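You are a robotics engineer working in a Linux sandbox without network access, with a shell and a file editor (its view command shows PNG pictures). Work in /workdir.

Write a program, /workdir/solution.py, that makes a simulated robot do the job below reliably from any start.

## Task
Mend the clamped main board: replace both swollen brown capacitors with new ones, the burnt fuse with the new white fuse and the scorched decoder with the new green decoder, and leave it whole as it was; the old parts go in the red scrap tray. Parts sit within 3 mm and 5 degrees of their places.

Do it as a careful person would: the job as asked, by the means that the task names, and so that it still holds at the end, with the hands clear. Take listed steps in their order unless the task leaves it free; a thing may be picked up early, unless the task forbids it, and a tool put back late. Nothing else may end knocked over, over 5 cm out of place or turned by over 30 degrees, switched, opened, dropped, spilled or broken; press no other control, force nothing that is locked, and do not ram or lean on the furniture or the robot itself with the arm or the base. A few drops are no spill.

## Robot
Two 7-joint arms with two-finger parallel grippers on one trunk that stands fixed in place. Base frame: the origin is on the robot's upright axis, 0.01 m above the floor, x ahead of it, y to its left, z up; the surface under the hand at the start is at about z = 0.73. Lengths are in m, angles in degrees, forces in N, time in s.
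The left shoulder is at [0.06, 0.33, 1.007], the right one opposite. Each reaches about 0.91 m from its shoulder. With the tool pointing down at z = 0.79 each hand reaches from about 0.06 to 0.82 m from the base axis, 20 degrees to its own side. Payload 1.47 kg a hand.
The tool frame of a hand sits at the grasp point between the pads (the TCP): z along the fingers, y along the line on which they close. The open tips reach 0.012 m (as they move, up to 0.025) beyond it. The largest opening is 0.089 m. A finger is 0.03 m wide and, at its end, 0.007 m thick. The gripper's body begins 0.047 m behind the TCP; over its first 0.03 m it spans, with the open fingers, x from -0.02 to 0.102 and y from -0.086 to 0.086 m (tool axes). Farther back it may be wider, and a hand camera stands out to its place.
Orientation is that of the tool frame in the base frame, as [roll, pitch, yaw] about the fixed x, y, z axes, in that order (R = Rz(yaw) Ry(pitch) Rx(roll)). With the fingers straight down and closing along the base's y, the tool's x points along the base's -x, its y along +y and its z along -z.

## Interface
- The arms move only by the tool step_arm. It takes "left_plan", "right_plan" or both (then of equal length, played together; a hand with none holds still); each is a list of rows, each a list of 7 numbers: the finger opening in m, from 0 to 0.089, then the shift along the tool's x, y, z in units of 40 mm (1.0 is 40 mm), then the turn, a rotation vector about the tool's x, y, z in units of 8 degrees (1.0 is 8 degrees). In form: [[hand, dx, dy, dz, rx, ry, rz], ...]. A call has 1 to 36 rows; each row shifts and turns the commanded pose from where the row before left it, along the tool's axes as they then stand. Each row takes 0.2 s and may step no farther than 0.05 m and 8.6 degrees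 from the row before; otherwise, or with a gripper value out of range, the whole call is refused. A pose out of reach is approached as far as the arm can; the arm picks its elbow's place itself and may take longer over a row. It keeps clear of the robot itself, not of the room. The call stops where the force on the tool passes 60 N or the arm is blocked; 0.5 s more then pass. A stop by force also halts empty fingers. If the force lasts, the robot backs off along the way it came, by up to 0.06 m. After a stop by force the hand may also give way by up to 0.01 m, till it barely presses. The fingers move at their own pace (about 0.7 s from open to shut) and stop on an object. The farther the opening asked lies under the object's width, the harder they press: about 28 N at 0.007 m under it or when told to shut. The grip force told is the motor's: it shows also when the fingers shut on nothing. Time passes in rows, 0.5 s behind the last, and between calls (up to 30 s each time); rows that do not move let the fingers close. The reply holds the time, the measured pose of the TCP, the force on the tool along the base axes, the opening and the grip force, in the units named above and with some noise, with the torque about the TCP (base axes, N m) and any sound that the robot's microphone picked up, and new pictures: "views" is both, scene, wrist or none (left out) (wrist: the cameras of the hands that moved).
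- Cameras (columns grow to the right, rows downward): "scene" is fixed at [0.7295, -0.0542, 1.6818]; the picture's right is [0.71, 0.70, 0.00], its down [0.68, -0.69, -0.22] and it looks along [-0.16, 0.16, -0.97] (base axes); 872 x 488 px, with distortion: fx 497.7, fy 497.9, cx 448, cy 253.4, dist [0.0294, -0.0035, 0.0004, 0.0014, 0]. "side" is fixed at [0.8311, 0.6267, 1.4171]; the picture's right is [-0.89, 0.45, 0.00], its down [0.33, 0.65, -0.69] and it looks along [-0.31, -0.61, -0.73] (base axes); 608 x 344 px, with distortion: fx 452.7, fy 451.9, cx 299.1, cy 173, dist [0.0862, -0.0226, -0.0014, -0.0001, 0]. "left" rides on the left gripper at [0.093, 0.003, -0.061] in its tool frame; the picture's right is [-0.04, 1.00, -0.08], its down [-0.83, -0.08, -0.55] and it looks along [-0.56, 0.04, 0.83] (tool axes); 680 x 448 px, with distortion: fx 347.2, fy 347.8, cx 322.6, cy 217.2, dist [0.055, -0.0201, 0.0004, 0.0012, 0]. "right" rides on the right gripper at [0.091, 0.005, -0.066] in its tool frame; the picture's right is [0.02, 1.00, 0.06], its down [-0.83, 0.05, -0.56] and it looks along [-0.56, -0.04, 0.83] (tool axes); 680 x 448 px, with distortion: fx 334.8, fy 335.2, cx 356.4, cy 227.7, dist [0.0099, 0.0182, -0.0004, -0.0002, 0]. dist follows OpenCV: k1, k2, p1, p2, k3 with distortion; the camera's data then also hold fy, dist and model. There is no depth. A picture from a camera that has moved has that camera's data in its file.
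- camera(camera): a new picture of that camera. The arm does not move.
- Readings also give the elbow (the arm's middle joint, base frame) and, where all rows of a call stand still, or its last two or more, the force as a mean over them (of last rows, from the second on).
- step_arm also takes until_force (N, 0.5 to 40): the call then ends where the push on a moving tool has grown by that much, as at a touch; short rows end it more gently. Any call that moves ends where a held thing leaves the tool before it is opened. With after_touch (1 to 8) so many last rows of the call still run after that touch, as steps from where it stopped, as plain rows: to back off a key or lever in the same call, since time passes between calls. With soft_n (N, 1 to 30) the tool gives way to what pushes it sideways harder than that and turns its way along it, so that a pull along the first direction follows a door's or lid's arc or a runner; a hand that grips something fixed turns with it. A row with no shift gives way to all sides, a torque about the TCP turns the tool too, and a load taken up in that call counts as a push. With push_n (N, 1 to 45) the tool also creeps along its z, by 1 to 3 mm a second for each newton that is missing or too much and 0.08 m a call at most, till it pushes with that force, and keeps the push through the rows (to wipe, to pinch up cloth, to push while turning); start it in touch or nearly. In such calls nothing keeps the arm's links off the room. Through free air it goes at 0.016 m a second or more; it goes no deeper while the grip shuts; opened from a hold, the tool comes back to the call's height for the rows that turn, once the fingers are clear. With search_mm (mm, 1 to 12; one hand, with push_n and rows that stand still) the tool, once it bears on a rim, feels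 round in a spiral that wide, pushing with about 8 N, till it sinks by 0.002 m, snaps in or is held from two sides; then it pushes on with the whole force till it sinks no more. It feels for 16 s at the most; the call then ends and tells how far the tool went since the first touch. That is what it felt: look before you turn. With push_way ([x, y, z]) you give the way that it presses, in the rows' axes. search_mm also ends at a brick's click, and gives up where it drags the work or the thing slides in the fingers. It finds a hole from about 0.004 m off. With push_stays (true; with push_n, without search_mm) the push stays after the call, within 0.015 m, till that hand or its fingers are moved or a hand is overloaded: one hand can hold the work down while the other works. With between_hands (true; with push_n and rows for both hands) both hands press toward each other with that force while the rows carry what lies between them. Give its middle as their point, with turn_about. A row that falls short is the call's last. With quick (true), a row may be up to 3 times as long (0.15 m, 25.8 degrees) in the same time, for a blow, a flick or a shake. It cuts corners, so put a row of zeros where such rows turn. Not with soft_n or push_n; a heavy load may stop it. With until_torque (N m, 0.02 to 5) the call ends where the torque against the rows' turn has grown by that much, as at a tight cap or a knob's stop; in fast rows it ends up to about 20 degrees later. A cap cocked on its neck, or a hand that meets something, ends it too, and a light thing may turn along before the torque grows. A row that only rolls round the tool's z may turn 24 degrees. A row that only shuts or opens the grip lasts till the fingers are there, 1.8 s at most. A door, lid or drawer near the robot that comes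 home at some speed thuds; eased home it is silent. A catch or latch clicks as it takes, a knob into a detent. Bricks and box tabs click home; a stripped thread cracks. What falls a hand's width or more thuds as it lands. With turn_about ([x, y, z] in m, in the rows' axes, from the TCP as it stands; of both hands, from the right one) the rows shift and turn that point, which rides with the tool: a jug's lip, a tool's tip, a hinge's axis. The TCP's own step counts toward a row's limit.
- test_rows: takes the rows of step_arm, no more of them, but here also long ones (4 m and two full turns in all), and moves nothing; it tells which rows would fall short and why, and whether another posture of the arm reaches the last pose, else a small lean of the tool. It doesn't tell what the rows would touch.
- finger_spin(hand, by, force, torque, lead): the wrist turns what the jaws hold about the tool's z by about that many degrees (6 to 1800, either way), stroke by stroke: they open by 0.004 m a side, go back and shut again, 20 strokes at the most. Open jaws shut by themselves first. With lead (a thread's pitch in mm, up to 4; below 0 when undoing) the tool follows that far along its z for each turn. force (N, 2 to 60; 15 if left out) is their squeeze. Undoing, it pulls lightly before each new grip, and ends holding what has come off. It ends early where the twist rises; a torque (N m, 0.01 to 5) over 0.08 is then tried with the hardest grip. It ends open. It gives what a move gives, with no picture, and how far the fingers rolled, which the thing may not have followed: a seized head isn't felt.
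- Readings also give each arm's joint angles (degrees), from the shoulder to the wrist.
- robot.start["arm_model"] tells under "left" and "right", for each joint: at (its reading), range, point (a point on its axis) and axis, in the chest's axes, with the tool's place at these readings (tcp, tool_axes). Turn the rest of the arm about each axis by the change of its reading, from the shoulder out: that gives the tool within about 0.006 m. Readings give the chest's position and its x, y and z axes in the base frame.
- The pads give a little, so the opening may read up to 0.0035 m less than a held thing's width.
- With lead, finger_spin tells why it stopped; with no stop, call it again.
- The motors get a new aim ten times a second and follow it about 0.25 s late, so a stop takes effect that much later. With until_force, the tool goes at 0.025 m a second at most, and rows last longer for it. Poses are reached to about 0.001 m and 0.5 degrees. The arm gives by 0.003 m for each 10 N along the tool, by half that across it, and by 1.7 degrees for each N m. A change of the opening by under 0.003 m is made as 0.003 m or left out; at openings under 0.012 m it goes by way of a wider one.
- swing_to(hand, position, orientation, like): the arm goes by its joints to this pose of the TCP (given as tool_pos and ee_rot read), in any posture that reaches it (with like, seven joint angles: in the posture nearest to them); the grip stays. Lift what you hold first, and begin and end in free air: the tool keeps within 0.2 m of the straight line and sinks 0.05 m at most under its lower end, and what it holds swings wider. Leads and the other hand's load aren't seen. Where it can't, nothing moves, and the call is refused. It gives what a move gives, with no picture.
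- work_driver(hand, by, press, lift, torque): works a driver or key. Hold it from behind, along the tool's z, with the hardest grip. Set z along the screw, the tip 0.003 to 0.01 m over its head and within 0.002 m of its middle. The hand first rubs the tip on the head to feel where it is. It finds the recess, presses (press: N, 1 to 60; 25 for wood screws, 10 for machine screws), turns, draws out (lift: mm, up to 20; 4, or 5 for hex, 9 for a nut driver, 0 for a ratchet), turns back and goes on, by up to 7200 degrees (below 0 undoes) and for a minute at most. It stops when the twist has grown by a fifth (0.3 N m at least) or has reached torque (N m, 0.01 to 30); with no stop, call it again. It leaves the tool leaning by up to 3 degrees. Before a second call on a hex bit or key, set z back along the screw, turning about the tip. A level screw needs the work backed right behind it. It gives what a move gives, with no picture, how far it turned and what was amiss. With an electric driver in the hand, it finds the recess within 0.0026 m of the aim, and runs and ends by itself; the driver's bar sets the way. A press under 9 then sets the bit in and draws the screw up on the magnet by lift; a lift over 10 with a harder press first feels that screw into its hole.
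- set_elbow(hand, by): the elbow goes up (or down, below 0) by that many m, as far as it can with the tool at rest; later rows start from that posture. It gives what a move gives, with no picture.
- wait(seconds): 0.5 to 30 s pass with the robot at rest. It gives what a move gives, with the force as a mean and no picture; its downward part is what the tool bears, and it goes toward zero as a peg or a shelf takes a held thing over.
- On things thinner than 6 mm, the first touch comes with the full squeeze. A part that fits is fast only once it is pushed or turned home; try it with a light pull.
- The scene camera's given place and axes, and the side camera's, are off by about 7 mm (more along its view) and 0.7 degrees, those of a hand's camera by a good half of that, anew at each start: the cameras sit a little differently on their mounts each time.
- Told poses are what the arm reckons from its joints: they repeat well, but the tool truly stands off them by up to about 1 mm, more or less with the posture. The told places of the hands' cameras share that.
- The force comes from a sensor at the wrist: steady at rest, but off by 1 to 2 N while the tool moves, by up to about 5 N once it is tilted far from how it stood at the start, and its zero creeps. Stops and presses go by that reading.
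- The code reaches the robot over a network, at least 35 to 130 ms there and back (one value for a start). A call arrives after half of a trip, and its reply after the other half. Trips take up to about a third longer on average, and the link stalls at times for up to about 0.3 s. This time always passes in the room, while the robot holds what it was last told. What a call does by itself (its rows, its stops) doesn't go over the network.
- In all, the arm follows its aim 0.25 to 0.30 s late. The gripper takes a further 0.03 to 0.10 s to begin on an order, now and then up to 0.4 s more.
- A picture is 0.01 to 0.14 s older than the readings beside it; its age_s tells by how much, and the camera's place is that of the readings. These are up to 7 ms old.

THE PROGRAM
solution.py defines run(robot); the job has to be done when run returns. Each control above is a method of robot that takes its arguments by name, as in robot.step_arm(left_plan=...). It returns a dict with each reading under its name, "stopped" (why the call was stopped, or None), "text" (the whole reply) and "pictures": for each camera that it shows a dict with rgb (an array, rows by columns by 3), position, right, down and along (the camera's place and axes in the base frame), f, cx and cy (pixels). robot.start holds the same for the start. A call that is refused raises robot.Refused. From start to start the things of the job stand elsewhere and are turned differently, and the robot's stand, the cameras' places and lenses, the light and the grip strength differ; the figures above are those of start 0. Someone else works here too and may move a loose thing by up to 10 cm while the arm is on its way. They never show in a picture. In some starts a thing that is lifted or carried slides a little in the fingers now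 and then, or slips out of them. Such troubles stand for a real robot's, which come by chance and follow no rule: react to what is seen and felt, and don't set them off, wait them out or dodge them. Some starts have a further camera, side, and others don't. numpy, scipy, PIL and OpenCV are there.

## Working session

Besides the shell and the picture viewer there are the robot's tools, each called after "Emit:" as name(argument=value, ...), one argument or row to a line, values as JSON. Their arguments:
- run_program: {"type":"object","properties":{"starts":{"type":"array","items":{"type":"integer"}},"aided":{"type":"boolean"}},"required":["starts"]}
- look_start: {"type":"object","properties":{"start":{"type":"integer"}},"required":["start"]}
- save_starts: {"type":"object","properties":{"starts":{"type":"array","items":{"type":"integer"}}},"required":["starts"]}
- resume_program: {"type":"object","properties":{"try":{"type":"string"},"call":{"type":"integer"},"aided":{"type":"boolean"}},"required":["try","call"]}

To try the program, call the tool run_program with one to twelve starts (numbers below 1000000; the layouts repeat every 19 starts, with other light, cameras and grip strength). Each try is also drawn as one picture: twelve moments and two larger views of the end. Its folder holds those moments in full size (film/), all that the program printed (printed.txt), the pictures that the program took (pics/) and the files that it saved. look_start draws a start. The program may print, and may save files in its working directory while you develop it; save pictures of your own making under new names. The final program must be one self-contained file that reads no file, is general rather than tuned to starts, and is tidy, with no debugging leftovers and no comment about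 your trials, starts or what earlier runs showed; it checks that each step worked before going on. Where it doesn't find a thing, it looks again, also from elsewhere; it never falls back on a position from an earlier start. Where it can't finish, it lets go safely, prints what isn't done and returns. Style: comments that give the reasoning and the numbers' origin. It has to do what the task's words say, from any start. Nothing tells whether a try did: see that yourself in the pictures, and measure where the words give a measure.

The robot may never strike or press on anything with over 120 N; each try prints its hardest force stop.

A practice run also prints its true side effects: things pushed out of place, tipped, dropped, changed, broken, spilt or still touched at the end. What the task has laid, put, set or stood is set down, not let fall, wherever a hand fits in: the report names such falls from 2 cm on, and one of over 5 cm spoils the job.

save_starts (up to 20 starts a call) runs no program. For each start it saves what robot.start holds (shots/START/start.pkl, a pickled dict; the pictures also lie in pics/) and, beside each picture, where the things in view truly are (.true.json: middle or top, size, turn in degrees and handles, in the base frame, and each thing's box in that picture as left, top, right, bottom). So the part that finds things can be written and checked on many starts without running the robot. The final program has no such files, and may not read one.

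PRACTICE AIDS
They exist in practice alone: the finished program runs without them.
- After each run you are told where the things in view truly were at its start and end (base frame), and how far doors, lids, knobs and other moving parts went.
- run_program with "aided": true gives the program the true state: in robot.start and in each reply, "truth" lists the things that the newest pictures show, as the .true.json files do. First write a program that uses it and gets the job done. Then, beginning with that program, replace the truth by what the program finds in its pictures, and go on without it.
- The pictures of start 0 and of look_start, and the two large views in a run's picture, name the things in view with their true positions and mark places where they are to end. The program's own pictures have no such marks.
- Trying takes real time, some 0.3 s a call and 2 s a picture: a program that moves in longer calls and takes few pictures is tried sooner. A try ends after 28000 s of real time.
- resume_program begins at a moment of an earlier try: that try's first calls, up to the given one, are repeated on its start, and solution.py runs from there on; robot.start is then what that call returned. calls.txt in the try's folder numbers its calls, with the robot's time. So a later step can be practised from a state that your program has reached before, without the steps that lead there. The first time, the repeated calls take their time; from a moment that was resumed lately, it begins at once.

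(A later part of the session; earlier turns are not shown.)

```bash
cd /workdir && sed -n 1,400p src/d_job.py
```

```text
# ---------------------------------------------------------------- moving about and looking

HOVER = 0.045       # clears the tallest parts on the board, which stand 37 mm high
PLAY = 0.014        # open fingers leave 7 mm on each side of a part


class Workplace:
    """The two arms over the bench: getting about, and finding where things are."""

    def __init__(self, robot):
        self.robot, self.bench, self.heard = robot, Bench(), set()
        self.arms = [Arm(robot, name, self.heard) for name in ("left", "right")]

    def other(self, arm):
        return self.arms[arm is self.arms[0]]

    def nearest(self, point):
        return min(self.arms, key=lambda arm: np.linalg.norm(point - arm.shoulder))

    def load_boxes(self, arm):
        return [arm.load.box(arm.at @ arm.held, self.bench.k)] if arm.load else []

    def skin(self, arm):
        """Points on a hand and on what it holds, in the tool's frame."""
        load = [arm.load.box(arm.held, self.bench.k).surface(0.008)] if arm.load else []
        return np.vstack([hand_skin(round(arm.width, 3)), *load])

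    def park(self, arm):
        """Out of the cameras' way and the other arm's: in front of its shoulder, a hand's length up."""
        place = pose(pointing_down(0), (0.35, arm.side * 0.38, 0.97))
        if apart(arm.aim, place)[0] > 0.01:
            self.travel(arm, place, alone=False)

    def travel(self, arm, target, alone=True):
        """Go to a pose in free air: up, across by the joints, and down. The way is raised and drawn
        to the arm's own side until it is clear. Unless both hands work together, the other one parks."""
        other = self.other(arm)
        if alone:
            self.park(other)
        boxes = self.bench.obstacles() + hand_boxes(other.at, other.width) + self.load_boxes(other)
        skin, joints = self.skin(arm), arm.posture(target)
        if joints is None:
            raise Failed("a place is out of the %s arm's reach" % arm.name)

        def room(poses):
            points = np.vstack([apply(t, skin) for t in poses])
            return min(box.distance(points).min() for box in boxes)

        def rising(t, extra):
            up = shift(Z * (extra + max(0, self.bench.level(0) + 0.065 - apply(t, skin)[:, 2].min()))) @ t
            return up, shift(0.6 * extra * unit((arm.shoulder + 0.3 * X - t[:3, 3]) * [1, 1, 0])) @ up

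        distance, angle = apart(arm.aim, target)
        if distance < 0.15 and angle < 25 and arm.at_ease(arm.solve(target, arm.joints)):
            if room(blend(arm.aim, target, share) for share in np.linspace(0, 1, 6)) > 4 * MM:
                arm.move(target)
                return
        ways = []
        for extra in (0, 0.03, 0.06, 0.1, 0.16):
            start, end = rising(arm.aim, extra), rising(target, extra)
            first, last = arm.solve(start[1], arm.joints), arm.solve(end[1], joints)
            if first is not None and last is not None:
                path = [arm.forward(q)[0] for q in np.linspace(first, last, 12)]
                ways.append((room(path[1:-1]), start, end, last))
                if ways[-1][0] > 0.02:
                    break
        if not ways:
            raise Failed("no way was found for the %s arm" % arm.name)
        _, start, end, joints = max(ways, key=lambda way: way[0])
        if apart(arm.aim, start[1])[0] > 4 * MM:
            arm.move(*start)
        arm.swing(end[1], joints)
        if apart(end[1], target)[0] > 0.1 * MM:
            arm.move(end[0], target)

    def look(self, arm=None):
        """A picture from a hand's camera, or from the scene camera. The former also tells where the
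        hand has come to rest since its last readings."""
        name = arm.name if arm else "scene"
        picture = self.robot.camera(camera=name)["pictures"][name]
        if arm:
            arm.at = View(picture).t @ inverse(arm.eye)
        hands = [box for a in self.arms for box in hand_boxes(a.at, a.width)[:-2 if a is arm else None]]
        return View(picture, hands, arm.eye_correction if arm else np.zeros(6))

    def look_at(self, arm, point, distance, yaw=0, tilt=34):
        """A picture with the point a little above its middle, clear of the fingers. At a tilt of 34
        degrees the camera looks straight down; what is too far or near for that is viewed at a slant."""
        boxes = self.bench.obstacles()
        for slant, share, farther in itertools.product((0, -10, 10, -20, 20, -30, 30), (1, 0.7, 0.4, 0), (1, 1.2)):
            attitude = pointing_down(heading(point - arm.shoulder) + yaw * share, tilt + slant)
            target = placed(attitude, apply(arm.eye, np.array([0, -0.15, 1]) * distance * farther), point)
            if hand_clear(target, arm.width, boxes, 0.045 if arm.load else 0.02) and arm.reaches(target):
                self.travel(arm, target)
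                return self.look(arm)
        raise Failed("a place could not be viewed")

    def watch(self, arm, point):
        """Post the other hand so that its camera sees a point below this hand from the side, where
        this hand's own camera cannot tell near from high."""
        watcher, options = self.other(arm), []
        boxes = self.bench.obstacles() + hand_boxes(arm.at, arm.width)
        busy = boxes + [box for z in (-0.02, 0.03) for box in hand_boxes(shift(z * Z) @ arm.at, arm.width + PLAY)]
        sides = unit([0.75 * Z + side * arm.at[:3, 1] for side in (-1, 1)])       # just under the hand's links
        for yaw, tilt, roll, aside, distance in itertools.product(range(-90, 91, 30), (-15, 10, 35, 60), (0, 25, -25, 45, -45),
                                                                  (0, 0.45, -0.45), (0.17, 0.2, 0.24)):
            attitude = pointing_down(heading(point - watcher.shoulder) + yaw, tilt, roll)
            t = placed(attitude, apply(watcher.eye, unit([aside, -0.25, 1]) * distance), point)
            eye = apply(t, watcher.eye[:3, 3])
            askew = np.arccos((sides @ unit(eye - point)).max())
            options.append((2 * askew + watcher.strain(t) + 8 * distance + abs(roll) / 200, t, eye))
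        for _, t, eye in sorted(options, key=lambda option: option[0]):
            if (not any(box.widened(4 * MM).between(eye, point) for box in boxes if box.distance(point) > 6 * MM)
                    and hand_clear(t, watcher.width, busy, 0.02) and watcher.reaches(t)):
                self.travel(watcher, t, alone=False)
                return
        raise Failed("the %s hand's work cannot be watched" % arm.name)

    def spot_board(self, view, middle, half):
        """Take the board's rough place from the biggest green rectangle in a view, if there is one.
        The grey cover and the brown capacitors tell its ends apart."""
        bench = self.bench
        points = grid(shift([*middle[:2], bench.level(0)]), half, half, 0.004)
        rgb, seen = view.ground(points)
        score, t = best_rectangles(ramp(green(rgb), 0.3, 0.6) * seen, points, np.ptp(bench.PLATE, axis=0)[:2] * bench.k,
                                   angles=range(0, 180, 3))[0]
        if score < 0.4:
            return False
        tops = np.vstack([grid(shift(seat.place + seat.old.size[2] / 2 * Z), *seat.old.size[:2] / 2, 0.003).reshape(-1, 3)
                          for seat in (*bench.capacitors, bench.cover)]) * bench.k
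        if bench.board_print is None:
            bench.board = min((t, t @ turn(Z, 180)), key=lambda t: green(view.colours(view.project(apply(t, tops)))).mean())
        else:
            bench.board = min((t, t @ turn(Z, 180)), key=lambda t: apart(t, bench.board)[1])
        return True

    def find_board(self, arm):
        """Find the board roughly and give a picture of it from above."""
        ahead = np.array([0.6, 0, self.bench.level(0)])      # the middle of what both arms reach
        for first_look in (self.look, lambda: self.look_at(arm, ahead, 0.38)):
            if self.spot_board(first_look(), ahead, 0.4):
                view = self.look_at(arm, self.bench.board[:3, 3], 0.27)
                if self.spot_board(view, self.bench.board[:3, 3], 0.2):
                    return view
        raise Failed("the main board was not found")

    def calibrate(self, arm):
        """Find how the camera truly sits on a hand, together with the board's pose and scale: the
        hand's own fingers and the board's outline must fit in pictures from all sides."""
        bench, shots = self.bench, []
        for distance, yaw, tilt, opening in ((0.21, -80, 34, 0.02), (0.2, -30, 5, 0.05), (0.21, 0, 55, OPEN),
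                                             (0.2, 30, 10, 0.02), (0.21, 80, 34, OPEN)):
            arm.set_grip(opening)
            shots.append((self.look_at(arm, bench.board[:3, 3], distance, yaw, tilt), arm.at, arm.width))
        correction = np.zeros(6)

        def corrected(view, place):
            return lambda x: view.t @ inverse(view.t @ nudge(correction + x[:6])) @ place(x)

        def board(x):
            return bench.board @ nudge([*x[6:9], 0, 0, x[9]])

        fingers = [Finger(view, width, side, corrected(view, lambda x, at=at: at))
                   for view, at, width in shots for side in (-1, 1)]
        plates = [Outline(view, bench.PLATE, green, corrected(view, lambda x: scaled(board(x), bench.k + x[10])))
                  for view, _, _ in shots]
        correction = fit(fingers, (4, 4, 6, 0.3, 0.3, 0.3), (24, 12, 6, 3, 2))[0]
        x, support = fit(fingers + plates, (4, 4, 6, 0.5, 0.5, 0.5, 10, 10, 10, 3, 0.04), (20, 12, 6, 3, 2, 2))
        if support < 0.45:
            raise Failed("the %s camera's pictures of the board do not agree" % arm.name)
        arm.eye_correction, bench.board, bench.k = correction + x[:6], board(x), bench.k + x[10]
        for view, _, _ in shots:
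            view.t = view.t @ nudge(arm.eye_correction)
        return [(view, scaled(bench.board, bench.k)) for view, _, _ in shots]

    def overview(self, arm, x=0.07, y=0.18):
        """A wide picture of the bench, so far beyond the board and to this arm's side of it."""
        middle = self.bench.board[:3, 3] + [x, y * arm.side, 0]
        return self.look_at(arm, middle, 0.36, -heading(middle - arm.shoulder), 40)

    def find_tray(self, views):
        bench = self.bench
        points = grid(shift([*bench.board[:2, 3], bench.level(bench.MAT_TOP)]), 0.3, 0.5, 0.004)
        rgb, seen = map(np.array, zip(*(view.ground(points) for view in views)))
        size = bench.TRAY * bench.k if bench.tray is None else bench.tray_size
        score, t = best_rectangles((red(rgb) * seen).sum(0) / np.maximum(seen.sum(0), 1), points, 2 * size[:2],
                                   angles=range(0, 180, 5))[0]
        solid = Box(pose(), size * [-1, -1, 0], size).corners()
        x, support = fit([Outline(view, solid, red, lambda x: t @ nudge(x) @ np.diag([1 + x[6], 1 + x[7], 1, 1]), 0.3)
                          for view in views], (8, 8, 0.5, 0.1, 0.1, 5, 0.05, 0.05), (15, 8, 4, 3))
        if score < 0.3 or support < 0.35:
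            raise Failed("the scrap tray was not found")
        bench.tray, bench.tray_size = t @ nudge(x), size * [1 + x[6], 1 + x[7], 1]

    def find_mat(self, views):
        bench = self.bench
        points = grid(shift([*bench.board[:2, 3], bench.level(bench.MAT_TOP)]), 0.25, 0.5, 0.004)
        standing = bench.fixtures() + [Box(bench.tray, bench.tray_size * [-1, -1, 0], bench.tray_size)]
        rgb, seen = map(np.array, zip(*(view.ground(points, standing) for view in views)))
        likeness = ((cool(rgb) * seen).sum(0) + 0.007) / (seen.sum(0) + 0.01)       # what is hidden is likely mat
        _, t = best_rectangles(likeness, points, np.multiply(bench.MAT[1][:2], 2 * bench.k * MM), angles=range(50, 131, 2))[0]
        if apply(inverse(t), bench.tray[:3, 3])[0] < 0:
            t = t @ turn(Z, 180)

        def place(x):
            return scaled(t @ nudge(x), bench.k)

        edges = [Outline(view, block(*bench.MAT) * [1, 1, 0.02], cool, place, 0.5, standing) for view in views]
        t = t @ nudge(fit(edges, (15, 8, 0.05, 0.01, 0.01, 3), (20, 10, 5, 3))[0])
        holders = [Outline(view, block(*corners), red, place, 0.5) for view in views for corners in bench.HOLDERS]
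        x, support = fit(edges + holders, (3, 3, 0.05, 0.01, 0.01, 1), (4, 3, 2))
        if support < 0.3:
            raise Failed("the mat was not found")
        bench.mat = t @ nudge(x)

    def survey(self):
        """Learn the cameras' places, the board with its print, the tray and the mat."""
        bench = self.bench = Bench()
        for arm in self.arms:
            arm.eye_correction = np.zeros(6)
            self.park(arm)
        self.find_board(self.arms[0])
        sightings, overviews = [], []
        for arm in self.arms:
            sightings += self.calibrate(arm)
            overviews.append(self.overview(arm))
        bench.board[2, 3] = np.mean([t[2, 3] for _, t in sightings])
        bench.k = np.mean([t[2, 2] for _, t in sightings])
        bench.board_print = Print(sightings, 0.074, 0.044, bench.on_board())
        lid = shift(bench.cover.place + COVER.size[2] / 2 * Z)
        bench.cover_print = Print([(view, t @ lid) for view, t in sightings], *COVER.size[:2] / 2 - 2 * MM)
        self.find_tray(overviews)
        self.find_mat(overviews)
        for view in overviews:
            self.note_loose(view, view.t[:3, 3] + 0.35 * view.t[:3, 2], 0.33, 0.0014)

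    def register(self, seat, *views):
        """Bring the board's pose up to date from its print in the first view, for it creeps on the
        mat as it is worked on. The fit is best at the seat, and it takes in that arm's own error
        there. Each view's camera is then set so that it sees the board in just that pose."""
        bench, found = self.bench, []
        behind = bench.on_board() + [box for arm in self.arms for box in self.load_boxes(arm)]
        for view in views:
            rough = bench.board_print.search(view, scaled(bench.board, bench.k), 0.03, range(-10, 11, 2), behind)
            patches = Patches(view, bench.board_print, lambda x: rough @ nudge(x), seat.place, behind)
            x, support = fit([patches], (2.5, 2.5, 2, 0.5, 0.5, 2), (8, 3, 2))
            if support < 0.3:
                return False
            found.append(scaled(rough @ nudge(x), 1 / bench.k))
        foot = seat.place * [1, 1, 0] * bench.k
        bench.board = placed(turn(Z, heading(found[0][:3, 0])), foot, np.r_[apply(found[0], foot)[:2], bench.level(0)])
        for view, t in zip(views, found):
            view.t = bench.board @ inverse(t) @ view.t
        return True

    def hover(self, arm, seat, t):
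        """Go over a pose that is given in the board's frame, look where the board is now, and give
        that pose in the base frame."""
        bench = self.bench
        self.travel(arm, shift(HOVER * Z) @ bench.board @ t, alone=False)
        if not (self.register(seat, self.look(arm)) or self.register(seat, self.look_at(arm, bench.board[:3, 3], 0.22))
                or self.register(seat, self.find_board(arm))):
            raise Failed("the board's print was not recognised")
        if apart(arm.aim, shift(HOVER * Z) @ bench.board @ t)[0] > 5 * MM:
            self.travel(arm, shift(HOVER * Z) @ bench.board @ t, alone=False)
        return bench.board @ t

    def note_loose(self, view, middle, half, step):
        """Note the new parts that a view shows in a square, in place of those noted there before."""
        bench = self.bench
        found = [(kind, t) for _, kind, t in sorted(bench.spot_loose(view, middle, half, step), key=lambda f: -f[0])]

        def outdated(kind, t):
            inside = np.abs(t[:2, 3] - middle[:2]).max() < half - 0.015 and view.sees(t[None, :3, 3], bench.fixtures())[0]
            return kind is not COVER and (inside or any(apart(t, new)[0] < 0.015 for _, new in found))

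        bench.loose = found + [entry for entry in bench.loose if not outdated(*entry)]

    def take_note(self, kind, near, within):
        """Take the nearest part of a kind off the list of loose parts and give its pose, or None."""
        loose = self.bench.loose
        distance, index = min(((np.linalg.norm(t[:2, 3] - near[:2]), i) for i, (other, t) in enumerate(loose)
                               if other is kind), default=(np.inf, 0))
        return loose.pop(index)[1] if distance < within else None

    def examine(self, kind, place):
        """The exact pose of a part that seems to lie at a place, from two close-ups, or None."""
        bench, arm = self.bench, self.nearest(place)
        if arm.grip < OPEN:
            arm.set_grip(OPEN)
        views = [self.look_at(arm, place, 0.2)]
        self.note_loose(views[0], place, 0.13, 0.001)
        guess = self.take_note(kind, place, 0.12)
        if guess is None:
            return None
        along = kind.rest_frame(guess)[:3, 0] * 0.09        # this view shows an end
        beside = min((guess[:3, 3] + along, guess[:3, 3] - along), key=lambda p: abs(np.linalg.norm(p - arm.shoulder) - 0.65))
        views.append(self.look_at(arm, beside, 0.2))
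        t, support = measure_loose(kind, views, guess, bench.k, bench.fixtures())
        if support < 0.55:
            return None
        # Two pictures tell height and lean poorly, so the part is taken to lie flat if that fits as well.
        middle = bench.onto_ground(t[:3, 3]) + kind.footprint[2] * bench.k / 2 * Z
        flat = pose(turn(Z, heading(kind.rest_frame(t)[:3, 0])), middle) @ kind.lying
        flat, flat_support = kind.refine(views, flat, bench.k, bench.fixtures(), (2, 2, 0.02, 0.02, 0.02, 4))
        if flat_support > support - 0.1 and bench.has_room(kind.box(flat, bench.k)):
            t = flat
        return t @ key_turn(kind, [(view, t) for view in views], bench.k) if kind.prongs else t

    def find(self, kind):
        """The pose of a loose part: first where one was last seen, then all over the bench."""
        left, right = self.arms
        for arm, x, y in ((None, 0, 0), (left, 0.07, 0.18), (right, 0.07, 0.18), (left, -0.1, 0), (right, 0.14, -0.05)):
            if arm:
                view = self.overview(arm, x, y)
                self.note_loose(view, view.t[:3, 3] + 0.35 * view.t[:3, 2], 0.33, 0.0014)
            for place in [t[:3, 3] for other, t in self.bench.loose if other is kind][:3]:
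                t = self.examine(kind, place)
                if t is not None:
                    return t
        raise Failed("no %s was found" % kind.name)

    def find_cover(self):
        """The pose of the cover that was set aside, by the print on its top."""
        bench, lid = self.bench, shift(COVER.size[2] / 2 * Z)
        last = next(t for kind, t in bench.loose if kind is COVER)
        for distance, within, angles in ((0.2, 0.02, range(-12, 13, 4)), (0.28, 0.11, range(0, 360, 5)), (0.2, 0.02, range(0, 360, 5))):
            view = self.look_at(self.nearest(last[:3, 3]), last[:3, 3], distance)
            rough = scaled(bench.cover_print.search(view, scaled(last, bench.k) @ lid, within, angles) @ inverse(lid), 1 / bench.k)
            x, support = fit([Patches(view, bench.cover_print, lambda x: scaled(rough @ nudge(x), bench.k) @ lid)],
                             (3, 3, 0.05, 0.05, 0.05, 4), (6, 3, 2))
            if support > 0.3:
                last = rough @ nudge(x)
                if distance < 0.25:
                    self.take_note(COVER, last[:3, 3], 1)
                    return last
        raise Failed("the shield cover was not found")


# ---------------------------------------------------------------- the repair


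class Repair(Workplace):
    """The steps of the job."""

    def seat_grips(self, arm, seat):
        """The grips with which an arm can work at a seat, in the part's frame, the best first."""
        bench = self.bench
        seated, boxes = bench.seated(seat), bench.obstacles(0.5 * MM, but=[seat])
        for grip in sorted(seat.new.seat_grips(bench.k), key=lambda grip: grip.cost + arm.strain(seated @ grip.t)):
            if grip.on(seated).clear(boxes, PLAY) and arm.reaches(shift((HOVER + 0.02) * Z) @ seated @ grip.t):
                yield grip

    def plan_pull(self, arm, seat):
        """A grip on the seated part, and a pose in the board's frame in which the other hand's shut
        fingers hold the board down. The closer they are to the part, the less it can lever the board up."""
        bench, helper = self.bench, self.other(arm)
        boxes, seated = bench.obstacles(2 * MM), bench.seated(seat)
        foot = np.multiply(bench.CLAMP[0][1][:2], MM)
        ahead = (heading(bench.board[:3, 0]) + 45) % 90 - 45
        presses = []
        for x, y, lean in itertools.product(range(-70, 71, 10), range(-36, 37, 12), (55, 45, 30)):
            spot = np.array([x, y, 0]) * MM
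            lever = max(((foot + s * seat.place[:2]) / (foot + s * spot[:2])).max() for s in (-1, 1))
            t = placed(pointing_down(ahead, 0, -helper.side * lean), [0, -helper.side * 7 * MM, tip(0)],
                       apply(bench.board, spot * bench.k))
            if (t[1, 3] - seated[1, 3]) * helper.side > 0 and hand_clear(shift(MM * Z) @ t, 0, boxes):
                presses.append((2 * np.log(lever), t))
        grips = [(grip.cost + arm.strain(seated @ grip.t), grip) for grip in self.seat_grips(arm, seat)]
        for (_, grip), (_, press) in sorted(itertools.product(grips, presses), key=lambda pair: pair[0][0] + pair[1][0]):
            hand = seated @ grip.t
            if (np.linalg.norm(apply(hand, -0.12 * Z) - apply(press, -0.12 * Z)) > 0.13     # the bodies, roughly
                    and hand_clear(hand, grip.width + PLAY, hand_boxes(press, 0), 0.01) and helper.reaches(press)):
                return grip, inverse(bench.board) @ press
        raise Failed("the hands cannot both get at the %s" % seat.old.name)

    def pull_out(self, arm, seat):
        """Pull a part straight up out of its seat, with a force that grows until it comes, while
        the other hand holds the board down."""
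        bench, helper = self.bench, self.other(arm)
        grip, press = self.plan_pull(arm, seat)
        self.park(arm)
        helper.set_grip(0)
        helper.move(shift(6 * MM * Z) @ self.hover(helper, seat, press), step=0.012)
        if not helper.touch(-0.012 * Z):
            raise Failed("the board was not felt")
        for force in (12, 20):
            helper.bear(force)
        arm.set_grip(grip.width + PLAY)
        target = self.hover(arm, seat, shift(seat.place * bench.k) @ grip.t)
        arm.settle(target)
        arm.close_on(seat.holds, bench.seated(seat), grip.width)
        self.heard.clear()
        start = arm.at
        for force in range(0, 49, 3):
            if force > 15:
                helper.press(min(1.3 * force, 50))
            arm.bear(-force)
```

```bash
cd /workdir && sed -n 401,900p src/d_job.py
```

```text
            if "pop" in self.heard or arm.at[2, 3] > start[2, 3] + 5 * MM:
                seat.holds = None
                break
        else:
            raise Failed("the %s did not come out" % seat.old.name)
        arm.move(pose(start, [*start[:2, 3], arm.aim[2, 3]]), shift(HOVER * Z) @ start, step=0.008)
        helper.relax()
        self.park(helper)

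    def put_down(self, arm, points, free, useful=lambda t: True):
        """Set the held part down where a level map has most room for it and the fingers, turned so
        that its pose is useful. Gives that pose."""
        bench, kind = self.bench, arm.load
        step, boxes = np.linalg.norm(points[0, 1] - points[0, 0]), bench.obstacles(2 * MM)
        axes = unit([points[0, 1] - points[0, 0], points[1, 0] - points[0, 0]])
        room = np.float32(ndimage.distance_transform_edt(np.pad(free, 1)) - ndimage.distance_transform_edt(~np.pad(free, 1)))[1:-1, 1:-1] * step
        part = kind.box(arm.held, bench.k).surface(step)
        shape = np.vstack([part, hand_skin(round(arm.width + PLAY, 3))]) - arm.held[:3, 3]
        options = []
        for spin in range(-180, 180, 20):
            attitude = turn(Z, spin) @ pose(arm.level)
            around = apply(attitude, shape)
            lowest = min(around[len(part):, 2].min(), apply(attitude @ pose(arm.held), kind.solid * bench.k)[:, 2].min())
            cells = np.int32(np.round(around[around[:, 2] < lowest + 0.025] @ axes.T / step))
            size = np.abs(cells).max()
            footprint = np.zeros((2 * size + 1,) * 2, np.uint8)
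            footprint[cells[:, 1] + size, cells[:, 0] + size] = 1
            merit = (np.minimum(cv2.erode(room, footprint), 0.03)
                     - 0.03 * np.linalg.norm(points - points.mean((0, 1)), axis=-1))
            for index in np.argsort(-merit, axis=None)[:60:10]:
                t = placed(attitude, arm.held[:3, 3], points.reshape(-1, 3)[index] - lowest * Z)
                options.append((merit.flat[index] - 0.008 * (arm.strain(t) + abs(spin) / 180), t))
        possible = (t for _, t in sorted(options, key=lambda option: -option[0])
                    if hand_clear(shift(2 * MM * Z) @ t, arm.width + PLAY, boxes) and arm.reaches(t)
                    and arm.reaches(shift(HOVER * Z) @ t))
        best = next(possible, None)
        if best is None:
            raise Failed("there is no room to put the %s down" % kind.name)
        t = next((t for t in itertools.chain([best], possible) if useful(t @ arm.held)), best)
        self.travel(arm, shift(HOVER * Z) @ t)
        arm.tare = arm.force
        if not arm.move(shift(8 * MM * Z) @ t, until_force=3) and not arm.touch(-0.02 * Z):
            raise Failed("no ground was felt under the %s" % kind.name)
        arm.bear(0.5)
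        t = arm.at @ arm.held
        for opening in arm.width + np.array([0.3, 1]) * PLAY:       # a round part comes to rest between the fingers
            arm.set_grip(opening)
        arm.move_by(HOVER * Z, step=0.015)
        return t

    def scrap(self, arm):
        """Lay the held part on a free piece of the tray's floor."""
        bench = self.bench
        view = self.look_at(arm, bench.tray[:3, 3], 0.26)
        view.hands += self.load_boxes(arm)
        self.find_tray([view])
        points = grid(bench.tray @ shift(3 * MM * Z), *bench.tray_size[:2] - 6 * MM, 0.003)
        rgb, seen = view.ground(points)
        self.put_down(arm, points, ndimage.binary_closing(np.pad(resembles(rgb, rgb[seen]) & seen, 2, "edge"))[2:-2, 2:-2])

    def set_aside(self, arm, sideways=0.0, useful=lambda t: True):
        """Lay the held part on the bare table in front of the mat, where both arms reach easily."""
        bench, kind = self.bench, arm.load
        line = np.linspace((0.35, sideways, bench.level(bench.TABLE_TOP)), (0.48, sideways, bench.level(bench.TABLE_TOP)), 14)
        middle = line[np.abs(bench.off_mat(line) - 0.07).argmin()]
        view = self.look_at(arm, middle, 0.28)
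        view.hands += self.load_boxes(arm)
        points = grid(shift(middle), 0.08, 0.14, 0.004)
        free = ndimage.binary_closing(bench.bare(view, points)[1]) & (bench.off_mat(points) > 0)
        if kind is not COVER and kind.flatness(arm.level @ arm.held) < 0.7:
            # A standing part is leant over as far as the hand's plug and camera allow, to settle on its side.
            tilt = np.degrees(np.arcsin(arm.level[2, 0]))
            leans = (turn(Y, 55 - tilt), turn(Y, -30 - tilt), turn(X, 35), turn(X, -35))
            arm.level = max((arm.level @ lean for lean in leans), key=lambda t: kind.flatness(t @ arm.held))
        t = self.put_down(arm, points, free, useful)
        bench.loose.insert(0, (kind, t))

    def choose_grip(self, options):
        """The cheapest (arm, grip) that is free and within reach, and the fingers' play; or None.
        In a tight place, less play and a smaller margin have to do."""
        options = sorted(options, key=lambda option: option[1].cost + option[0].strain(option[1].t))
        for margin, play in ((3 * MM, PLAY), (2 * MM, 8 * MM), (0.5 * MM, 5 * MM)):
            boxes = self.bench.obstacles(margin)
            for arm, grip in options:
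                if grip.clear(boxes, play) and arm.reaches(grip.t) and arm.reaches(shift(HOVER * Z) @ grip.t):
                    return arm, grip, play
        return None

    def pick_up(self, kind, t, arm, grip, play):
        """Lift a loose part from pose t. The fingers feel their way down, for it may have been moved."""
        bench = self.bench
        bench.loose.insert(0, (kind, t))
        up = unit(Z - grip.t[:3, 1] * grip.t[2, 1])         # in the plane of the pads
        arm.set_grip(grip.width + play)
        self.travel(arm, shift(HOVER * up) @ grip.t)
        now, support = kind.refine([self.look(arm)], t, bench.k, bench.fixtures(), (0.7, 0.7, 0.7, 0.1, 0.1, 2))
        if support > 0.4:
            grip, t = grip.on(now @ inverse(t)), now
        above = kind.footprint[2] * bench.k + 4 * MM
        arm.settle(shift(above * up) @ grip.t)
        # So thin a part as a fuse needs the tips right on the ground, so for that they feel for it.
        if arm.touch(-up * (above + 2 * MM * isinstance(kind, Fuse))):
            short = (arm.at[:3, 3] - grip.t[:3, 3]) @ up
            arm.bear(0)
            arm.move_by(up * max(tip(grip.width) - tip(arm.grip) + 0.5 * MM, 0))
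            if short > 2.5 * MM:
                raise Failed("the fingers met something beside the %s" % kind.name)
        arm.close_on(kind, t, grip.width)
        bench.loose.pop(0)
        arm.move_by(HOVER * Z, step=0.01)

    def fetch(self, seat):
        """Pick up the part for a seat, in a grip from which it can be fitted, and give that arm. A
        part that lies too far, too close to something or the wrong way round is first laid out."""
        bench, kind = self.bench, seat.new
        fitters = {arm: list(itertools.islice(self.seat_grips(arm, seat), 4)) for arm in self.arms}

        def ready(t, most_strain=2.0):
            if kind is COVER:
                options = [(arm, grip.on(t)) for arm in self.arms for grip in fitters[arm]]
            else:
                options = [(arm, grip) for arm in self.arms for grip in kind.ready_grips(t, bench.k)
                           if fitters[self.other(arm) if kind.prongs else arm] and kind.flatness(t) > 0.7]
            for arm, grip in options:
                fitter = self.other(arm) if kind.prongs else arm
                grip.cost += fitters[fitter][0].cost + fitter.strain(bench.seated(seat) @ fitters[fitter][0].t)
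            return self.choose_grip((arm, grip) for arm, grip in options if arm.strain(grip.t) < most_strain)

        for _ in range(3):
            t = self.find_cover() if kind is COVER else self.find(kind)
            choice = ready(t)
            if choice:
                self.pick_up(kind, t, *choice)
                return choice[0]
            choice = self.choose_grip(itertools.product(self.arms, kind.any_grips(t, bench.k)))
            if not choice:
                break
            self.pick_up(kind, t, *choice)
            self.set_aside(choice[0], 0.05 * choice[0].side, lambda t: kind.flatness(t) < 0.98 or ready(t, 0.6))
        bench.loose.append((kind, t))
        raise Failed("the %s cannot be gripped where it lies" % kind.name)

    def measure_held(self, arm, views, slack, keyed=True):
        """Find how a part sits in a hand; the pads leave it free mainly in their plane. The first
        view is the hand's own, and the other arm's may disagree by the slack in mm. Gives the
        part's pose as each view has it, or None."""
        kind, k, t = arm.load, self.bench.k, arm.at @ arm.held
        places = [lambda x, other=other: shift(x[6:] * MM * other) @ arm.at @ moved(arm.held, x) for other in (0, 1)]
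        outlines = [outline for view, place in zip(views, places)
                    for outline in kind.outlines(view, place, k) + keyed * kind.marks(view, place, t, k)]
        x, support = fit(outlines, (3, 0.3, 3, 2, 6, 1.5, slack, slack, slack), (14, 9, 6, 3, 2, 2))
        if support < 0.4:
            return None
        poses = [place(x) for place in places]
        arm.held = moved(arm.held, x)
        return poses

    def measure_offered(self, giver, views):
        """Find how the part sits in the hand that offers it, and which way round. The taker's view,
        if there is one yet, shows its top, which leaves only quarter turns to choose from."""
        kind, k, top_seen = giver.load, self.bench.k, len(views) > 1
        poses = self.measure_held(giver, views, 1, top_seen)
        if poses is None:
            raise Failed("the %s does not sit in the fingers as it should" % kind.name)
        rolled = kind.roll(views[1], poses[1], k) if top_seen else pose()
        sightings = [(view, t @ rolled) for view, t in zip(views, poses)]
        giver.held = giver.held @ rolled @ key_turn(kind, sightings, k, 90 if top_seen else 10)

    def meeting_pose(self, giver):
        """Where a hand offers a part: low over the bare table, leaning so that the hands form a V."""
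        return pose(pointing_down(90 * giver.side, -45), (0.43, 0, self.bench.level(0) + 0.09))

    def hand_over(self, giver, seat):
        """The other hand takes the part by its top, in a grip that suits the seat."""
        taker, kind = self.other(giver), giver.load
        self.travel(giver, self.meeting_pose(giver))
        self.measure_offered(giver, [self.look(giver)])
        boxes = [box.widened(MM) for box in hand_boxes(giver.at, giver.width)]

        def deepest(grip):
            """The grip, drawn back as far as the giver's fingers make necessary, or None."""
            drawn_back = (grip.on(giver.at @ giver.held @ shift(back * MM * Z)) for back in range(6))
            return next((grip for grip in drawn_back if grip.clear(boxes, PLAY)), None)

        def before(grip):
            return giver.at @ giver.held @ shift(0.05 * Z) @ grip.t

        def best_grip():
            for grip in self.seat_grips(taker, seat):
                if (deepest(grip) and taker.reaches(before(grip))
                        and taker.at_ease(taker.solve(deepest(grip).t, taker.posture(before(grip))))):
                    return grip
            raise Failed("the %s cannot be handed over as it is held" % kind.name)

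        grip = best_grip()
        taker.set_grip(grip.width + PLAY)
        self.travel(taker, before(grip), alone=False)
        self.measure_offered(giver, [self.look(giver), self.look(taker)])
        grip = best_grip()
        if apart(taker.aim, before(grip))[1] > 20:      # the part is rolled otherwise than it first seemed
            self.travel(taker, before(grip), alone=False)
        part, grip = giver.at @ giver.held, deepest(grip)
        taker.settle(shift(0.02 * part[:3, 2]) @ grip.t)
        if taker.move(grip.t, until_force=4):
            raise Failed("the fingers bumped into the %s" % kind.name)
        taker.close_on(kind, part, grip.width)
        giver.set_grip(OPEN)
        taker.move(taker.aim @ shift(-0.05 * Z))
        return taker

    def sight(self, arm, seat):
        """Measure the held part against the board in both hands' cameras. Each picture shows both,
        so the errors of the arms and cameras drop out, and a slide in the fingers is noticed."""
        views = [self.look(arm), self.look(self.other(arm))]
        if self.register(seat, *views):
            poses = self.measure_held(arm, views, 0.1)
            if poses:
                arm.held = arm.held @ arm.load.roll(views[0], poses[0], self.bench.k)

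    def set_in(self, arm, seat):
        """Bring the held part down into its seat and press, until it snaps home or starts to slide in
        the fingers. The mouths guide it from 1.2 mm off. If it has not entered, it is measured again
        and tried more gently, and a little to each side."""
        bench, kind = self.bench, seat.new
        places = [shift(seat.place * bench.k) @ turn(Z, yaw) for yaw in ((0, 180) if kind is FUSE else (0,))]
        foot = kind.solid[:, 2].min() * bench.k * Z

        def hand(place):
            return bench.board @ place @ inverse(arm.held)

        def entered():
            off = inverse(bench.board @ place) @ arm.at @ arm.held
            return (off[2, 3] < kind.entry * bench.k * MM and np.linalg.norm(apply(off, foot)[:2]) < 1.3 * MM
                    and apart(off, pose())[1] < 8)

        place = min(places, key=lambda place: arm.strain(hand(place)) - 9 * arm.reaches(hand(place)))
        self.park(self.other(arm))
        self.hover(arm, seat, place @ inverse(arm.held))
        arm.settle(shift(0.015 * Z) @ hand(place))
        self.other(arm).set_grip(OPEN)
        self.watch(arm, apply(arm.at @ arm.held, foot))
        for aside in (0 * X, 0 * X, X, -X, Y, -Y):
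            self.sight(arm, seat)
            arm.settle(shift(0.01 * Z + 0.8 * MM * aside) @ hand(place))
            self.heard.clear()
            if arm.touch(-0.013 * Z):
                arm.bear(3)
                arm.wiggle()
                for force in range(6, 19 if aside.any() else 27, 4):
                    if "snap" not in self.heard and arm.at[2, 3] > hand(place)[2, 3] - MM:
                        arm.bear(force)
                arm.relax()
                if "snap" in self.heard:
                    return
                self.sight(arm, seat)
                if entered():
                    return
            arm.move_by(0.013 * Z, step=0.004)
        raise Failed("the %s did not go in" % kind.name)

    def press_home(self, arm, seat):
        """Press on the top of a part that stands in its seat, with the shut fingers: flat, or if the
        hand leans, with their lower corner."""
        bench, kind = self.bench, seat.new
        tilt = 10 * round(np.degrees(np.arcsin(arm.aim[2, 0])) / 10)
        top = placed(pointing_down(heading(arm.aim[:3, 0]), tilt), lowest_point(0, tilt),
                     apply(bench.seated(seat), kind.size[2] * bench.k / 2 * Z))
        arm.set_grip(0)
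        arm.settle(shift(0.011 * Z) @ top)
        if not arm.touch(-0.015 * Z):
            seat.holds = None
            bench.loose.insert(0, (kind, bench.seated(seat)))
            raise Failed("the %s has fallen off its seat" % kind.name)
        for force in (8, 14, 20, 26, 34, 42, 50):       # a push fit takes up to 42 N
            if "snap" not in self.heard:
                arm.press(force)
        arm.relax()
        arm.move(shift(0.03 * Z) @ top, step=0.012)

    def fit_new(self, seat):
        """Put the new part into a seat. One that stands in it but would not snap home is taken out again."""
        if seat.holds is seat.new:
            arm = self.nearest(self.bench.seated(seat)[:3, 3])
            self.pull_out(arm, seat)
        else:
            arm = self.fetch(seat)
            if seat.new.prongs:
                arm = self.hand_over(arm, seat)
        self.set_in(arm, seat)
        seat.holds = seat.new
        arm.set_grip(arm.width + PLAY)
        arm.move_by(0.03 * Z, step=0.012)
        if "snap" not in self.heard:
            self.press_home(arm, seat)
        self.park(self.other(arm))
        if "snap" not in self.heard:
            raise Failed("the %s did not snap home" % seat.new.name)

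    def remove(self, seat):
        arm = self.nearest(self.bench.tray[:3, 3])
        self.pull_out(arm, seat)
        if seat.old is COVER:
            self.set_aside(arm, 0.17 * arm.side)
        else:
            self.scrap(arm)

    def let_go(self):
        """After a mishap: take the hands out of the work, and lay down what they hold."""
        for arm in self.arms:
            if arm.at[2, 3] < self.bench.level(0) + 0.16:
                with suppress(Failed):
                    arm.move_by(0.04 * Z - 0.02 * arm.aim[:3, 2], step=0.01)
        for arm in self.arms:
            if arm.load:
                with suppress(Failed):
                    self.set_aside(arm, 0.05 * arm.side)

    def attempt(self, step, *arguments, tries=3):
        for _ in range(tries):
            try:
                step(*arguments)
                return True
            except Failed as trouble:
                print("Trouble:", trouble)
                self.let_go()
        return False

    def mend(self):
        if not self.attempt(self.survey):
            return
        bench = self.bench
        for seat in bench.capacitors:
            self.attempt(self.remove, seat)
        for seat in bench.capacitors:
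            self.attempt(self.fit_new, seat)
        self.attempt(self.remove, bench.fuse)
        self.attempt(self.fit_new, bench.fuse)
        self.attempt(self.remove, bench.cover)
        self.attempt(self.remove, bench.decoder)
        self.attempt(self.fit_new, bench.decoder)
        self.attempt(self.fit_new, bench.cover)
        for arm in self.arms:
            self.park(arm)


def run(robot):
    Repair(robot).mend()
```

```bash
cd /workdir && cat lg sec dev/ed.py dev/sv.py dev/rr.py; ls runs | tail -20; ls dev
```

```text
#!/bin/bash
# lg RUN FROM TO [all]
f=$(ls -d /workdir/runs/$1*|head -1)/log.txt
grep -n "" $f | sed -n "$2,$3p" | sed 's/stopped in row \([0-9]*\) ([a-z]* hand)://; s/  */ /g; s/\.0\([] ]\)/\1/g; s/-0\([] ]\)/0\1/g; s/new //g' | if [ -n "$4" ]; then cat; else grep -E "#|TOUCH|snap|pop|thud|search|left the" | grep -v -E "spot_loose|fit find_tray|fit register|plan_pull|>> pick_up"; fi | cut -c1-${W:-150}
#!/bin/bash
# sec RUN NAME NTH [lines] : compact section of the log after the NTH '>> NAME'
f=$(ls -d /workdir/runs/$1*|head -1)/log.txt
a=$(grep -n ">> $2" $f | sed -n "$3p" | cut -d: -f1)
n=${4:-$(tail -n +$((a+1)) $f | grep -n -m1 ">>" | cut -d: -f1)}
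/workdir/lg $1 $a $((a+${n:-30}-1)) a | grep -v -E "fit register|TEXT" | sed -E 's/^[0-9]+:([0-9]+) [0-9.]+ (st )?/\1 /; s/ w [0-9.]+ ?/ /'
import re
def sub(f,a,b,n=1):
    f='/workdir/src/'+f+'.py' if '/' not in f else f; s=open(f).read(); assert a in s,(f,a[:60]); open(f,'w').write(s.replace(a,b) if n==0 else s.replace(a,b,n))
def method(f,name,text,nth=0):
    """replace a def (with its indentation) by text"""
    f='/workdir/src/'+f+'.py'; s=open(f).read(); m=list(re.finditer(r'^( *)def %s\('%name,s,re.M))[nth]; ind=len(m.group(1))
    e=re.compile(r'\n+(?= {0,%d}\S)'%ind).search(s,m.end()); end=e.start() if e else len(s.rstrip('\n'))
    open(f,'w').write(s[:m.start()]+text.strip('\n')+s[end:] if text else s[:m.start()]+s[end:].lstrip('\n'))
# sv.py RUN:LINE ... : the two views of the sight before that log line, prior (dots) and fit (lines)
from rr import *
ims=[]
def sight_at(r,line):
    a,b=r.cams(line,2); va=r.V(a); arm=r.arm; vb=r.V(b); kind=arm.load; t0=arm.at@arm.held
    s=min((s for s in r.B.seats if s.new is kind),key=lambda s:apart(r.B.seated(s),t0)[0]); return arm,s,[va,vb]
if __name__=='__main__':
  for a in sys.argv[1:]:
    name,line=a.split(':'); r=Run(name); line=next(i for i in range(int(line)-1,9999) if '# sight' in r.log[i]); arm,s,views=sight_at(r,line); kind=arm.load; t0=arm.at@arm.held
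    ok=r.J.register(s,*views); p=r.J.measure_held(arm,views,.1); t=arm.at@arm.held; print(a,ok,p is not None,*e(inverse(arm.at)@t0),*e(arm.held))
    for v in views: ims.append(zoom(v,t[:3,3],64,3,parthulls(kind,t,r.B.k),apply(t0,kind.body[::max(1,len(kind.body)//24)]*r.B.k)))
  mont(ims,4)
from off import *
import json
KINDS={k.name:k for k in(CAPACITOR,OLD_CAPACITOR,DECODER,OLD_DECODER,FUSE,OLD_FUSE,COVER)}; KINDS[None]=None
class Run:
    def __init__(s,name):
        s.R=R=sorted(glob.glob('/workdir/runs/'+name+'*'))[0]+'/'
        s.start,s.rec,pr=pickle.load(open(R+'rec.pkl','rb'))
        for p in s.start['pictures'].values(): p['rgb']=np.zeros((4,4,3))
        s.Refused=Exception; s.J=Repair(s); s.B=s.J.bench; s.log=open(R+'log.txt').read().split('\n')
        s.ns=sorted(s.rec); s.fs=[f for f in sorted(glob.glob(R+'pics/*.png'),key=lambda f:int(f.split('/')[-1].split('_')[0])) if not f.split('/')[-1].startswith('000')]
        for n,im,h in zip(('board_print','cover_print'),pr,((.074,.044),COVER.size[:2]/2-2*MM)):
            p=Print.__new__(Print); p.points=grid(pose(),*h,Print.STEP); p.image=np.float32(im); setattr(s.B,n,p)
    def camera(s,camera):
        f=s.fs[s.ns.index(s.n)]; p=json.load(open(f[:-3]+'json')); p['rgb']=cv2.imread(f)[:,:,::-1]; s.raw=p['rgb']; return dict(pictures={camera:p})
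    def state(s,n):
        st=s.rec[n]; s.n=n
        for a,d in zip(s.J.arms,st['arms']): a.__dict__.update(d); a.load=KINDS[d['load']]
        s.B.__dict__.update(st['bench']); s.B.loose=[(KINDS[e[0]],*e[1:]) for e in st['loose']]
        for x,h in zip(s.B.seats,st['holds']): x.holds=KINDS[h]
    def V(s,n):
        s.state(n); h=s.fs[s.ns.index(n)][:-4].split('_')[-1]; s.arm=None if h=='scene' else s.J.arms[h=='right']; v=s.J.look(s.arm); v.raw=s.raw; return v
    def cams(s,line,before=0,after=0):
        c=[(i,int(l.split()[0])) for i,l in enumerate(s.log) if ' camera ' in l and l[0]!='#']
        return ([n for i,n in c if i<line][-before:] if before else [])+[n for i,n in c if i>=line][:after]
def zoom(v,center,r=40,S=4,hulls=(),dots=()):
    c=np.int32(v.project(center)); M=np.array([[S,0,-(c[0]-r)*S],[0,S,-(c[1]-r)*S]],float)
    im=cv2.warpAffine(np.ascontiguousarray(v.raw),M,(2*r*S,2*r*S),flags=cv2.INTER_CUBIC); P=lambda p:(v.project(p)-(c-r))*S
    for h in hulls: cv2.polylines(im,[cv2.convexHull(np.int32(P(h)*16))],True,(255,0,0),1,cv2.LINE_AA,4)
    for d in dots: cv2.circle(im,tuple(np.int32(P(d)).tolist()),2,(255,0,0),-1)
    return im
def parthulls(kind,t,k):
    b=-kind.size[2]/2/MM
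    return [apply(t,kind.body*k)]+[apply(t,block((x-a/2,-c/2,b-5.1),(x+a/2,c/2,b))*k) for x,a,c in kind.prongs]
e=lambda t:((t[:3,3]*1000).round(1),Rotation.from_matrix(t[:3,:3]).as_euler('xyz',degrees=True).round(1))
011_start36
012_start4
013_start1
013_start2
013_start3
014_start1
014_start2
014_start3
014_start5
014_start6
014_start8
015_start3
015_start5
016_start10
016_start11
016_start12
016_start9
017_start10
018_start10
019_start10
G.npy
base.py
cal0L.npy
cal0R.npy
cal1.py
cal2.py
cal4L.npy
cal4R.npy
cal7L.npy
cal7R.npy
cal_0.pkl
cal_011_start20.pkl
cal_011_start25.pkl
cal_011_start30.pkl
cal_011_start31.pkl
cal_011_start36.pkl
cal_4.pkl
cal_7.pkl
e0.py
e1.py
e2.py
e3.py
e4.py
e5.py
e6.py
e7.py
e8.py
e9.py
ed.py
fing.py
fing2.py
h1.py
i1.py
i2.py
i3.py
ins.py
j1.py
j2.py
j3.py
j4.py
j5.py
k1.py
k2.py
kin.py
lay.py
log.py
mont.py
off.py
p1.py
p2.py
pp.py
r12.py
rr.py
s0.txt
s90.txt
sim.py
st.py
sv.py
t1.py
t2.py
t3.py
t4.py
t4b.py
t5.py
t6.py
t7.py
t8.py
vis.py
x1.py
z.py
z2.py
z3.py
```

```bash
cd /workdir && cat dev/sim.py; cat dev/ins.py; cat dev/pp.py
```

```text
# kinematic dry run of the plans on the true layouts
from off import *
import json,traceback
e=lambda t:'%s%s'%((t[:3,3]*1000).round().astype(int),Rotation.from_matrix(t[:3,:3]).as_euler('xyz',degrees=True).round().astype(int))
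out=[]
def mv(s,*T,**k):
    for t in T:
        q=s.joints
        for u in np.linspace(0,1,5)[1:]:
            q=s.solve(blend(s.aim,t,u),q)
            if q is None: raise Failed('move out of reach '+traceback.extract_stack(limit=3)[0].name+'/'+traceback.extract_stack(limit=2)[0].name)
        if q[3]<44 or q[3]>160: out.append('!J4=%d(%s)'%(q[3],traceback.extract_stack(limit=2)[0].name))
        s.joints=q; s.at=s.aim=t
    return False
def sw(s,t,q,h=3): s.joints=q; s.at=s.aim=t
def sg(s,o): s.load=None; s.grip=s.width=float(min(o,OPEN))
def co(s,kind,t,w): s.grip=0; s.width=w; s.load,s.held,s.level=kind,inverse(s.at)@t,s.at
def touch(s,way):
    f=traceback.extract_stack(limit=2)[0].name
    if f=='pick_up': s.move_by(way*(1-.002/np.linalg.norm(way) if np.linalg.norm(way)<.0125 and s.grip<.0205 else 1)); return False
    s.move_by(unit(way)*{'put_down':.008,'pull_out':.006}.get(f,.01)); s.heard.add('snap'); return True
def bear(s,f):
    if f<0: s.heard.add('pop')
Arm.move=mv; Arm.swing=sw; Arm.set_grip=sg; Arm.close_on=co; Arm.touch=touch; Arm.bear=Arm.press=bear; Arm.settle=lambda s,t:s.move(t); Arm.wiggle=lambda s:0
class V: hands=[]
class Sim(Repair):
    def look(s,arm=None): return V()
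    def register(s,*a): return True
    def measure_offered(s,*a): pass
    def sight(s,*a): pass
    def find(s,kind):
        t=next(t for o,t in s.bench.loose if o is kind); return s.take_note(kind,t[:3,3],1)
    def find_cover(s): return s.find(COVER)
    def scrap(s,arm):
        B=s.bench; s.look_at(arm,B.tray[:3,3],.26); p=grid(B.tray@shift(3*MM*Z),*B.tray_size[:2]-6*MM,.003); s.put_down(arm,p,np.ones(p.shape[:2],bool))
    def pick_up(s,kind,t,arm,grip,play):
        out.append('%s:%s(p%d)'%(kind.name.split()[-1][:3],arm.name[0],play/MM)); Repair.pick_up(s,kind,t,arm,grip,play)
    def watch(s,arm,p):
        t0=time.time(); Repair.watch(s,arm,p); w=s.other(arm); r=apply(w.at,w.eye[:3,3])-p
        out.append('>%s y%d t%d d%d W[az%d ze%d %d]'%(arm.name[0],heading(arm.at[:3,0]),np.degrees(np.arcsin(arm.at[2,0])),(tip(arm.width)-arm.held[2,3]+arm.load.size[2]*s.bench.k/2)/MM,heading(r@arm.at[:3,:3]),np.degrees(np.arccos(unit(r)[2])),np.linalg.norm(r)/MM))
Kind.refine=lambda s,v,t,*a:(t,1)
def bare(B,view,p): return None,np.min([b.distance(p+.003*Z) for b in [k.extent(t,B.k) for k,t in B.loose]+B.fixtures()],0)>.004
Bench.bare=bare
def world(n):
    class R: start=pickle.load(open(f'../shots/{n}/start.pkl','rb')); Refused=Exception
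    J=Sim(R); B=J.bench; tr={}
    for f in glob.glob(f'../shots/{n}/pics/*.true.json'):
        for t in json.load(open(f))['things']:
            if 'centre' in t: tr[t['name'],tuple(t['centre'])]=t
    g=lambda n:[t for t in tr.values() if t['name']==n]
    b=g('clamped main board')[0]; B.k=b['size'][0]/.1605; z=b['foot_top_z'][0]
    B.board=pose(turn(Z,b['yaw']),[*b['centre'][:2],z+.0192*B.k]); m=g('slate work mat')[0]; B.mat=pose(turn(Z,m['yaw']),[*m['centre'][:2],z])
    m=g('red scrap tray')[0]; B.tray=pose(turn(Z,m['yaw']),[*m['centre'][:2],z]); B.tray_size=np.array(m['size'])*[.5,.5,1]
    for kind,name in((CAPACITOR,'new blue capacitor'),(FUSE,'new white fuse'),(DECODER,'new green decoder')):
        for t in g(name): B.loose.append((kind,t))
    return J
def lie(J,turns):
    B=J.bench; L=[]
    for kind,t in B.loose:
        p=B.onto_ground(np.array(t['centre']))+kind.footprint[2]*B.k/2*Z; T=pose(turn(Z,t['yaw']+turns(kind)),p)@kind.lying
        if kind is CAPACITOR: T=T@turn(Z,np.random.rand()*360)
        L.append((kind,T@shift(bool(kind.prongs)*.003*Z)))
    B.loose=L
if __name__=='__main__':
  for n in map(int,sys.argv[2:] or range(19)):
    np.random.seed(n); J=world(n); B=J.bench; lie(J,lambda k:int(sys.argv[1])+90*(k is DECODER)*0); out.clear(); t0=time.time()
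    for a in J.arms: J.park(a)
    for f,s in [(J.remove,s) for s in B.capacitors]+[(J.fit_new,s) for s in B.capacitors]+[(J.remove,B.fuse),(J.fit_new,B.fuse),(J.remove,B.cover),(J.remove,B.decoder),(J.fit_new,B.decoder),(J.fit_new,B.cover)]:
        try: f(s)
        except (Failed,StopIteration) as x:
            out.append('FAIL(%s)'%x)
            for a in J.arms: a.load=None
        if f==J.fit_new: out.append('|')
    print(n,'%.2f'%B.k,*out,round(time.time()-t0),flush=True)
import sys,glob,re
import numpy as np
num=lambda s:np.array(re.findall(r'-?\d+\.?\d*',s),float)
for d in sorted(glob.glob('/workdir/runs/'+sys.argv[1]+'*')):
    print('==',d.split('/')[-1]); o=None
    for i,l in enumerate(open(d+'/log.txt'),1):
        if '>> set_in' in l: o=[str(i),l.split('(')[1][0].upper(),l.split(':')[1][:3]]; z0=None; P=None; sup=[]
        elif o is None: continue
        elif '>> press_home' in l: o.append('|top')
        elif '>>' in l or 'END' in l: print(*o); o=None
        elif 'FAILED' in l: o.append('FAIL')
        elif 'fit ' in l: sup.append(l.split()[-1][1:3] if l.split()[-1]<'1' else '1')
        elif '# sight' in l:
            v=num(l); z0=P[2]-v[8]; o.append('\n   <%s h%.1f,%.1f r%d,%d off %.1f,%.1f,%.1f r%d,%d,%d>'%(' '.join(sup[-3:]),v[0],v[2],v[3]%360-180,v[4],*v[6:])); sup=[]
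        elif l[0]!='#' and ' st '+o[1] in l:
            P=num(l.split('[')[1].split(']')[0]); F=num(l.split('F [')[1].split(']')[0])
            if z0 is not None and('TOUCH' in l or abs(F[2])>2.5 or 'snap' in l): o.append('%s%.1f@%d%s'%('T'*('TOUCH' in l),P[2]-z0,F[2],'SNAP'*('snap' in l)))
        elif 'snap' in l and 'FAILED' not in l: o.append('snap!')
import sys,glob,cv2,numpy as np
# pp.py RUN n[:x0,y0,x1,y1] ...   montage of the pictures of log calls n
R=sorted(glob.glob('/workdir/runs/'+sys.argv[1]+'*'))[0]+'/'
ns=[int(l.split()[0]) for l in open(R+'log.txt') if ' camera ' in l and l[0]!='#']; fs=[f for f in sorted(glob.glob(R+'pics/*.png'),key=lambda f:int(f.split('/')[-1].split('_')[0])) if not f.split('/')[-1].startswith('000')]
ims=[]
for a in sys.argv[2:]:
    n,*c=a.split(':'); im=cv2.imread(fs[ns.index(int(n))])
    if c: x0,y0,x1,y1=map(int,c[0].split(',')); im=im[y0:y1,x0:x1]
    s=min(500/im.shape[1],340/im.shape[0]); im=cv2.resize(im,None,fx=s,fy=s,interpolation=cv2.INTER_CUBIC if s>1 else cv2.INTER_AREA); cv2.putText(im,n,(3,14),0,.5,(0,255,255)); ims.append(im)
cols=min(3,len(ims)) if len(ims)!=4 else 2
h=max(i.shape[0] for i in ims); w=max(i.shape[1] for i in ims); M=np.zeros(((len(ims)+cols-1)//cols*h,cols*w,3),np.uint8)
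for k,i in enumerate(ims): M[k//cols*h:k//cols*h+i.shape[0],k%cols*w:k%cols*w+i.shape[1]]=i
cv2.imwrite('/workdir/pics/m.png',M)
```

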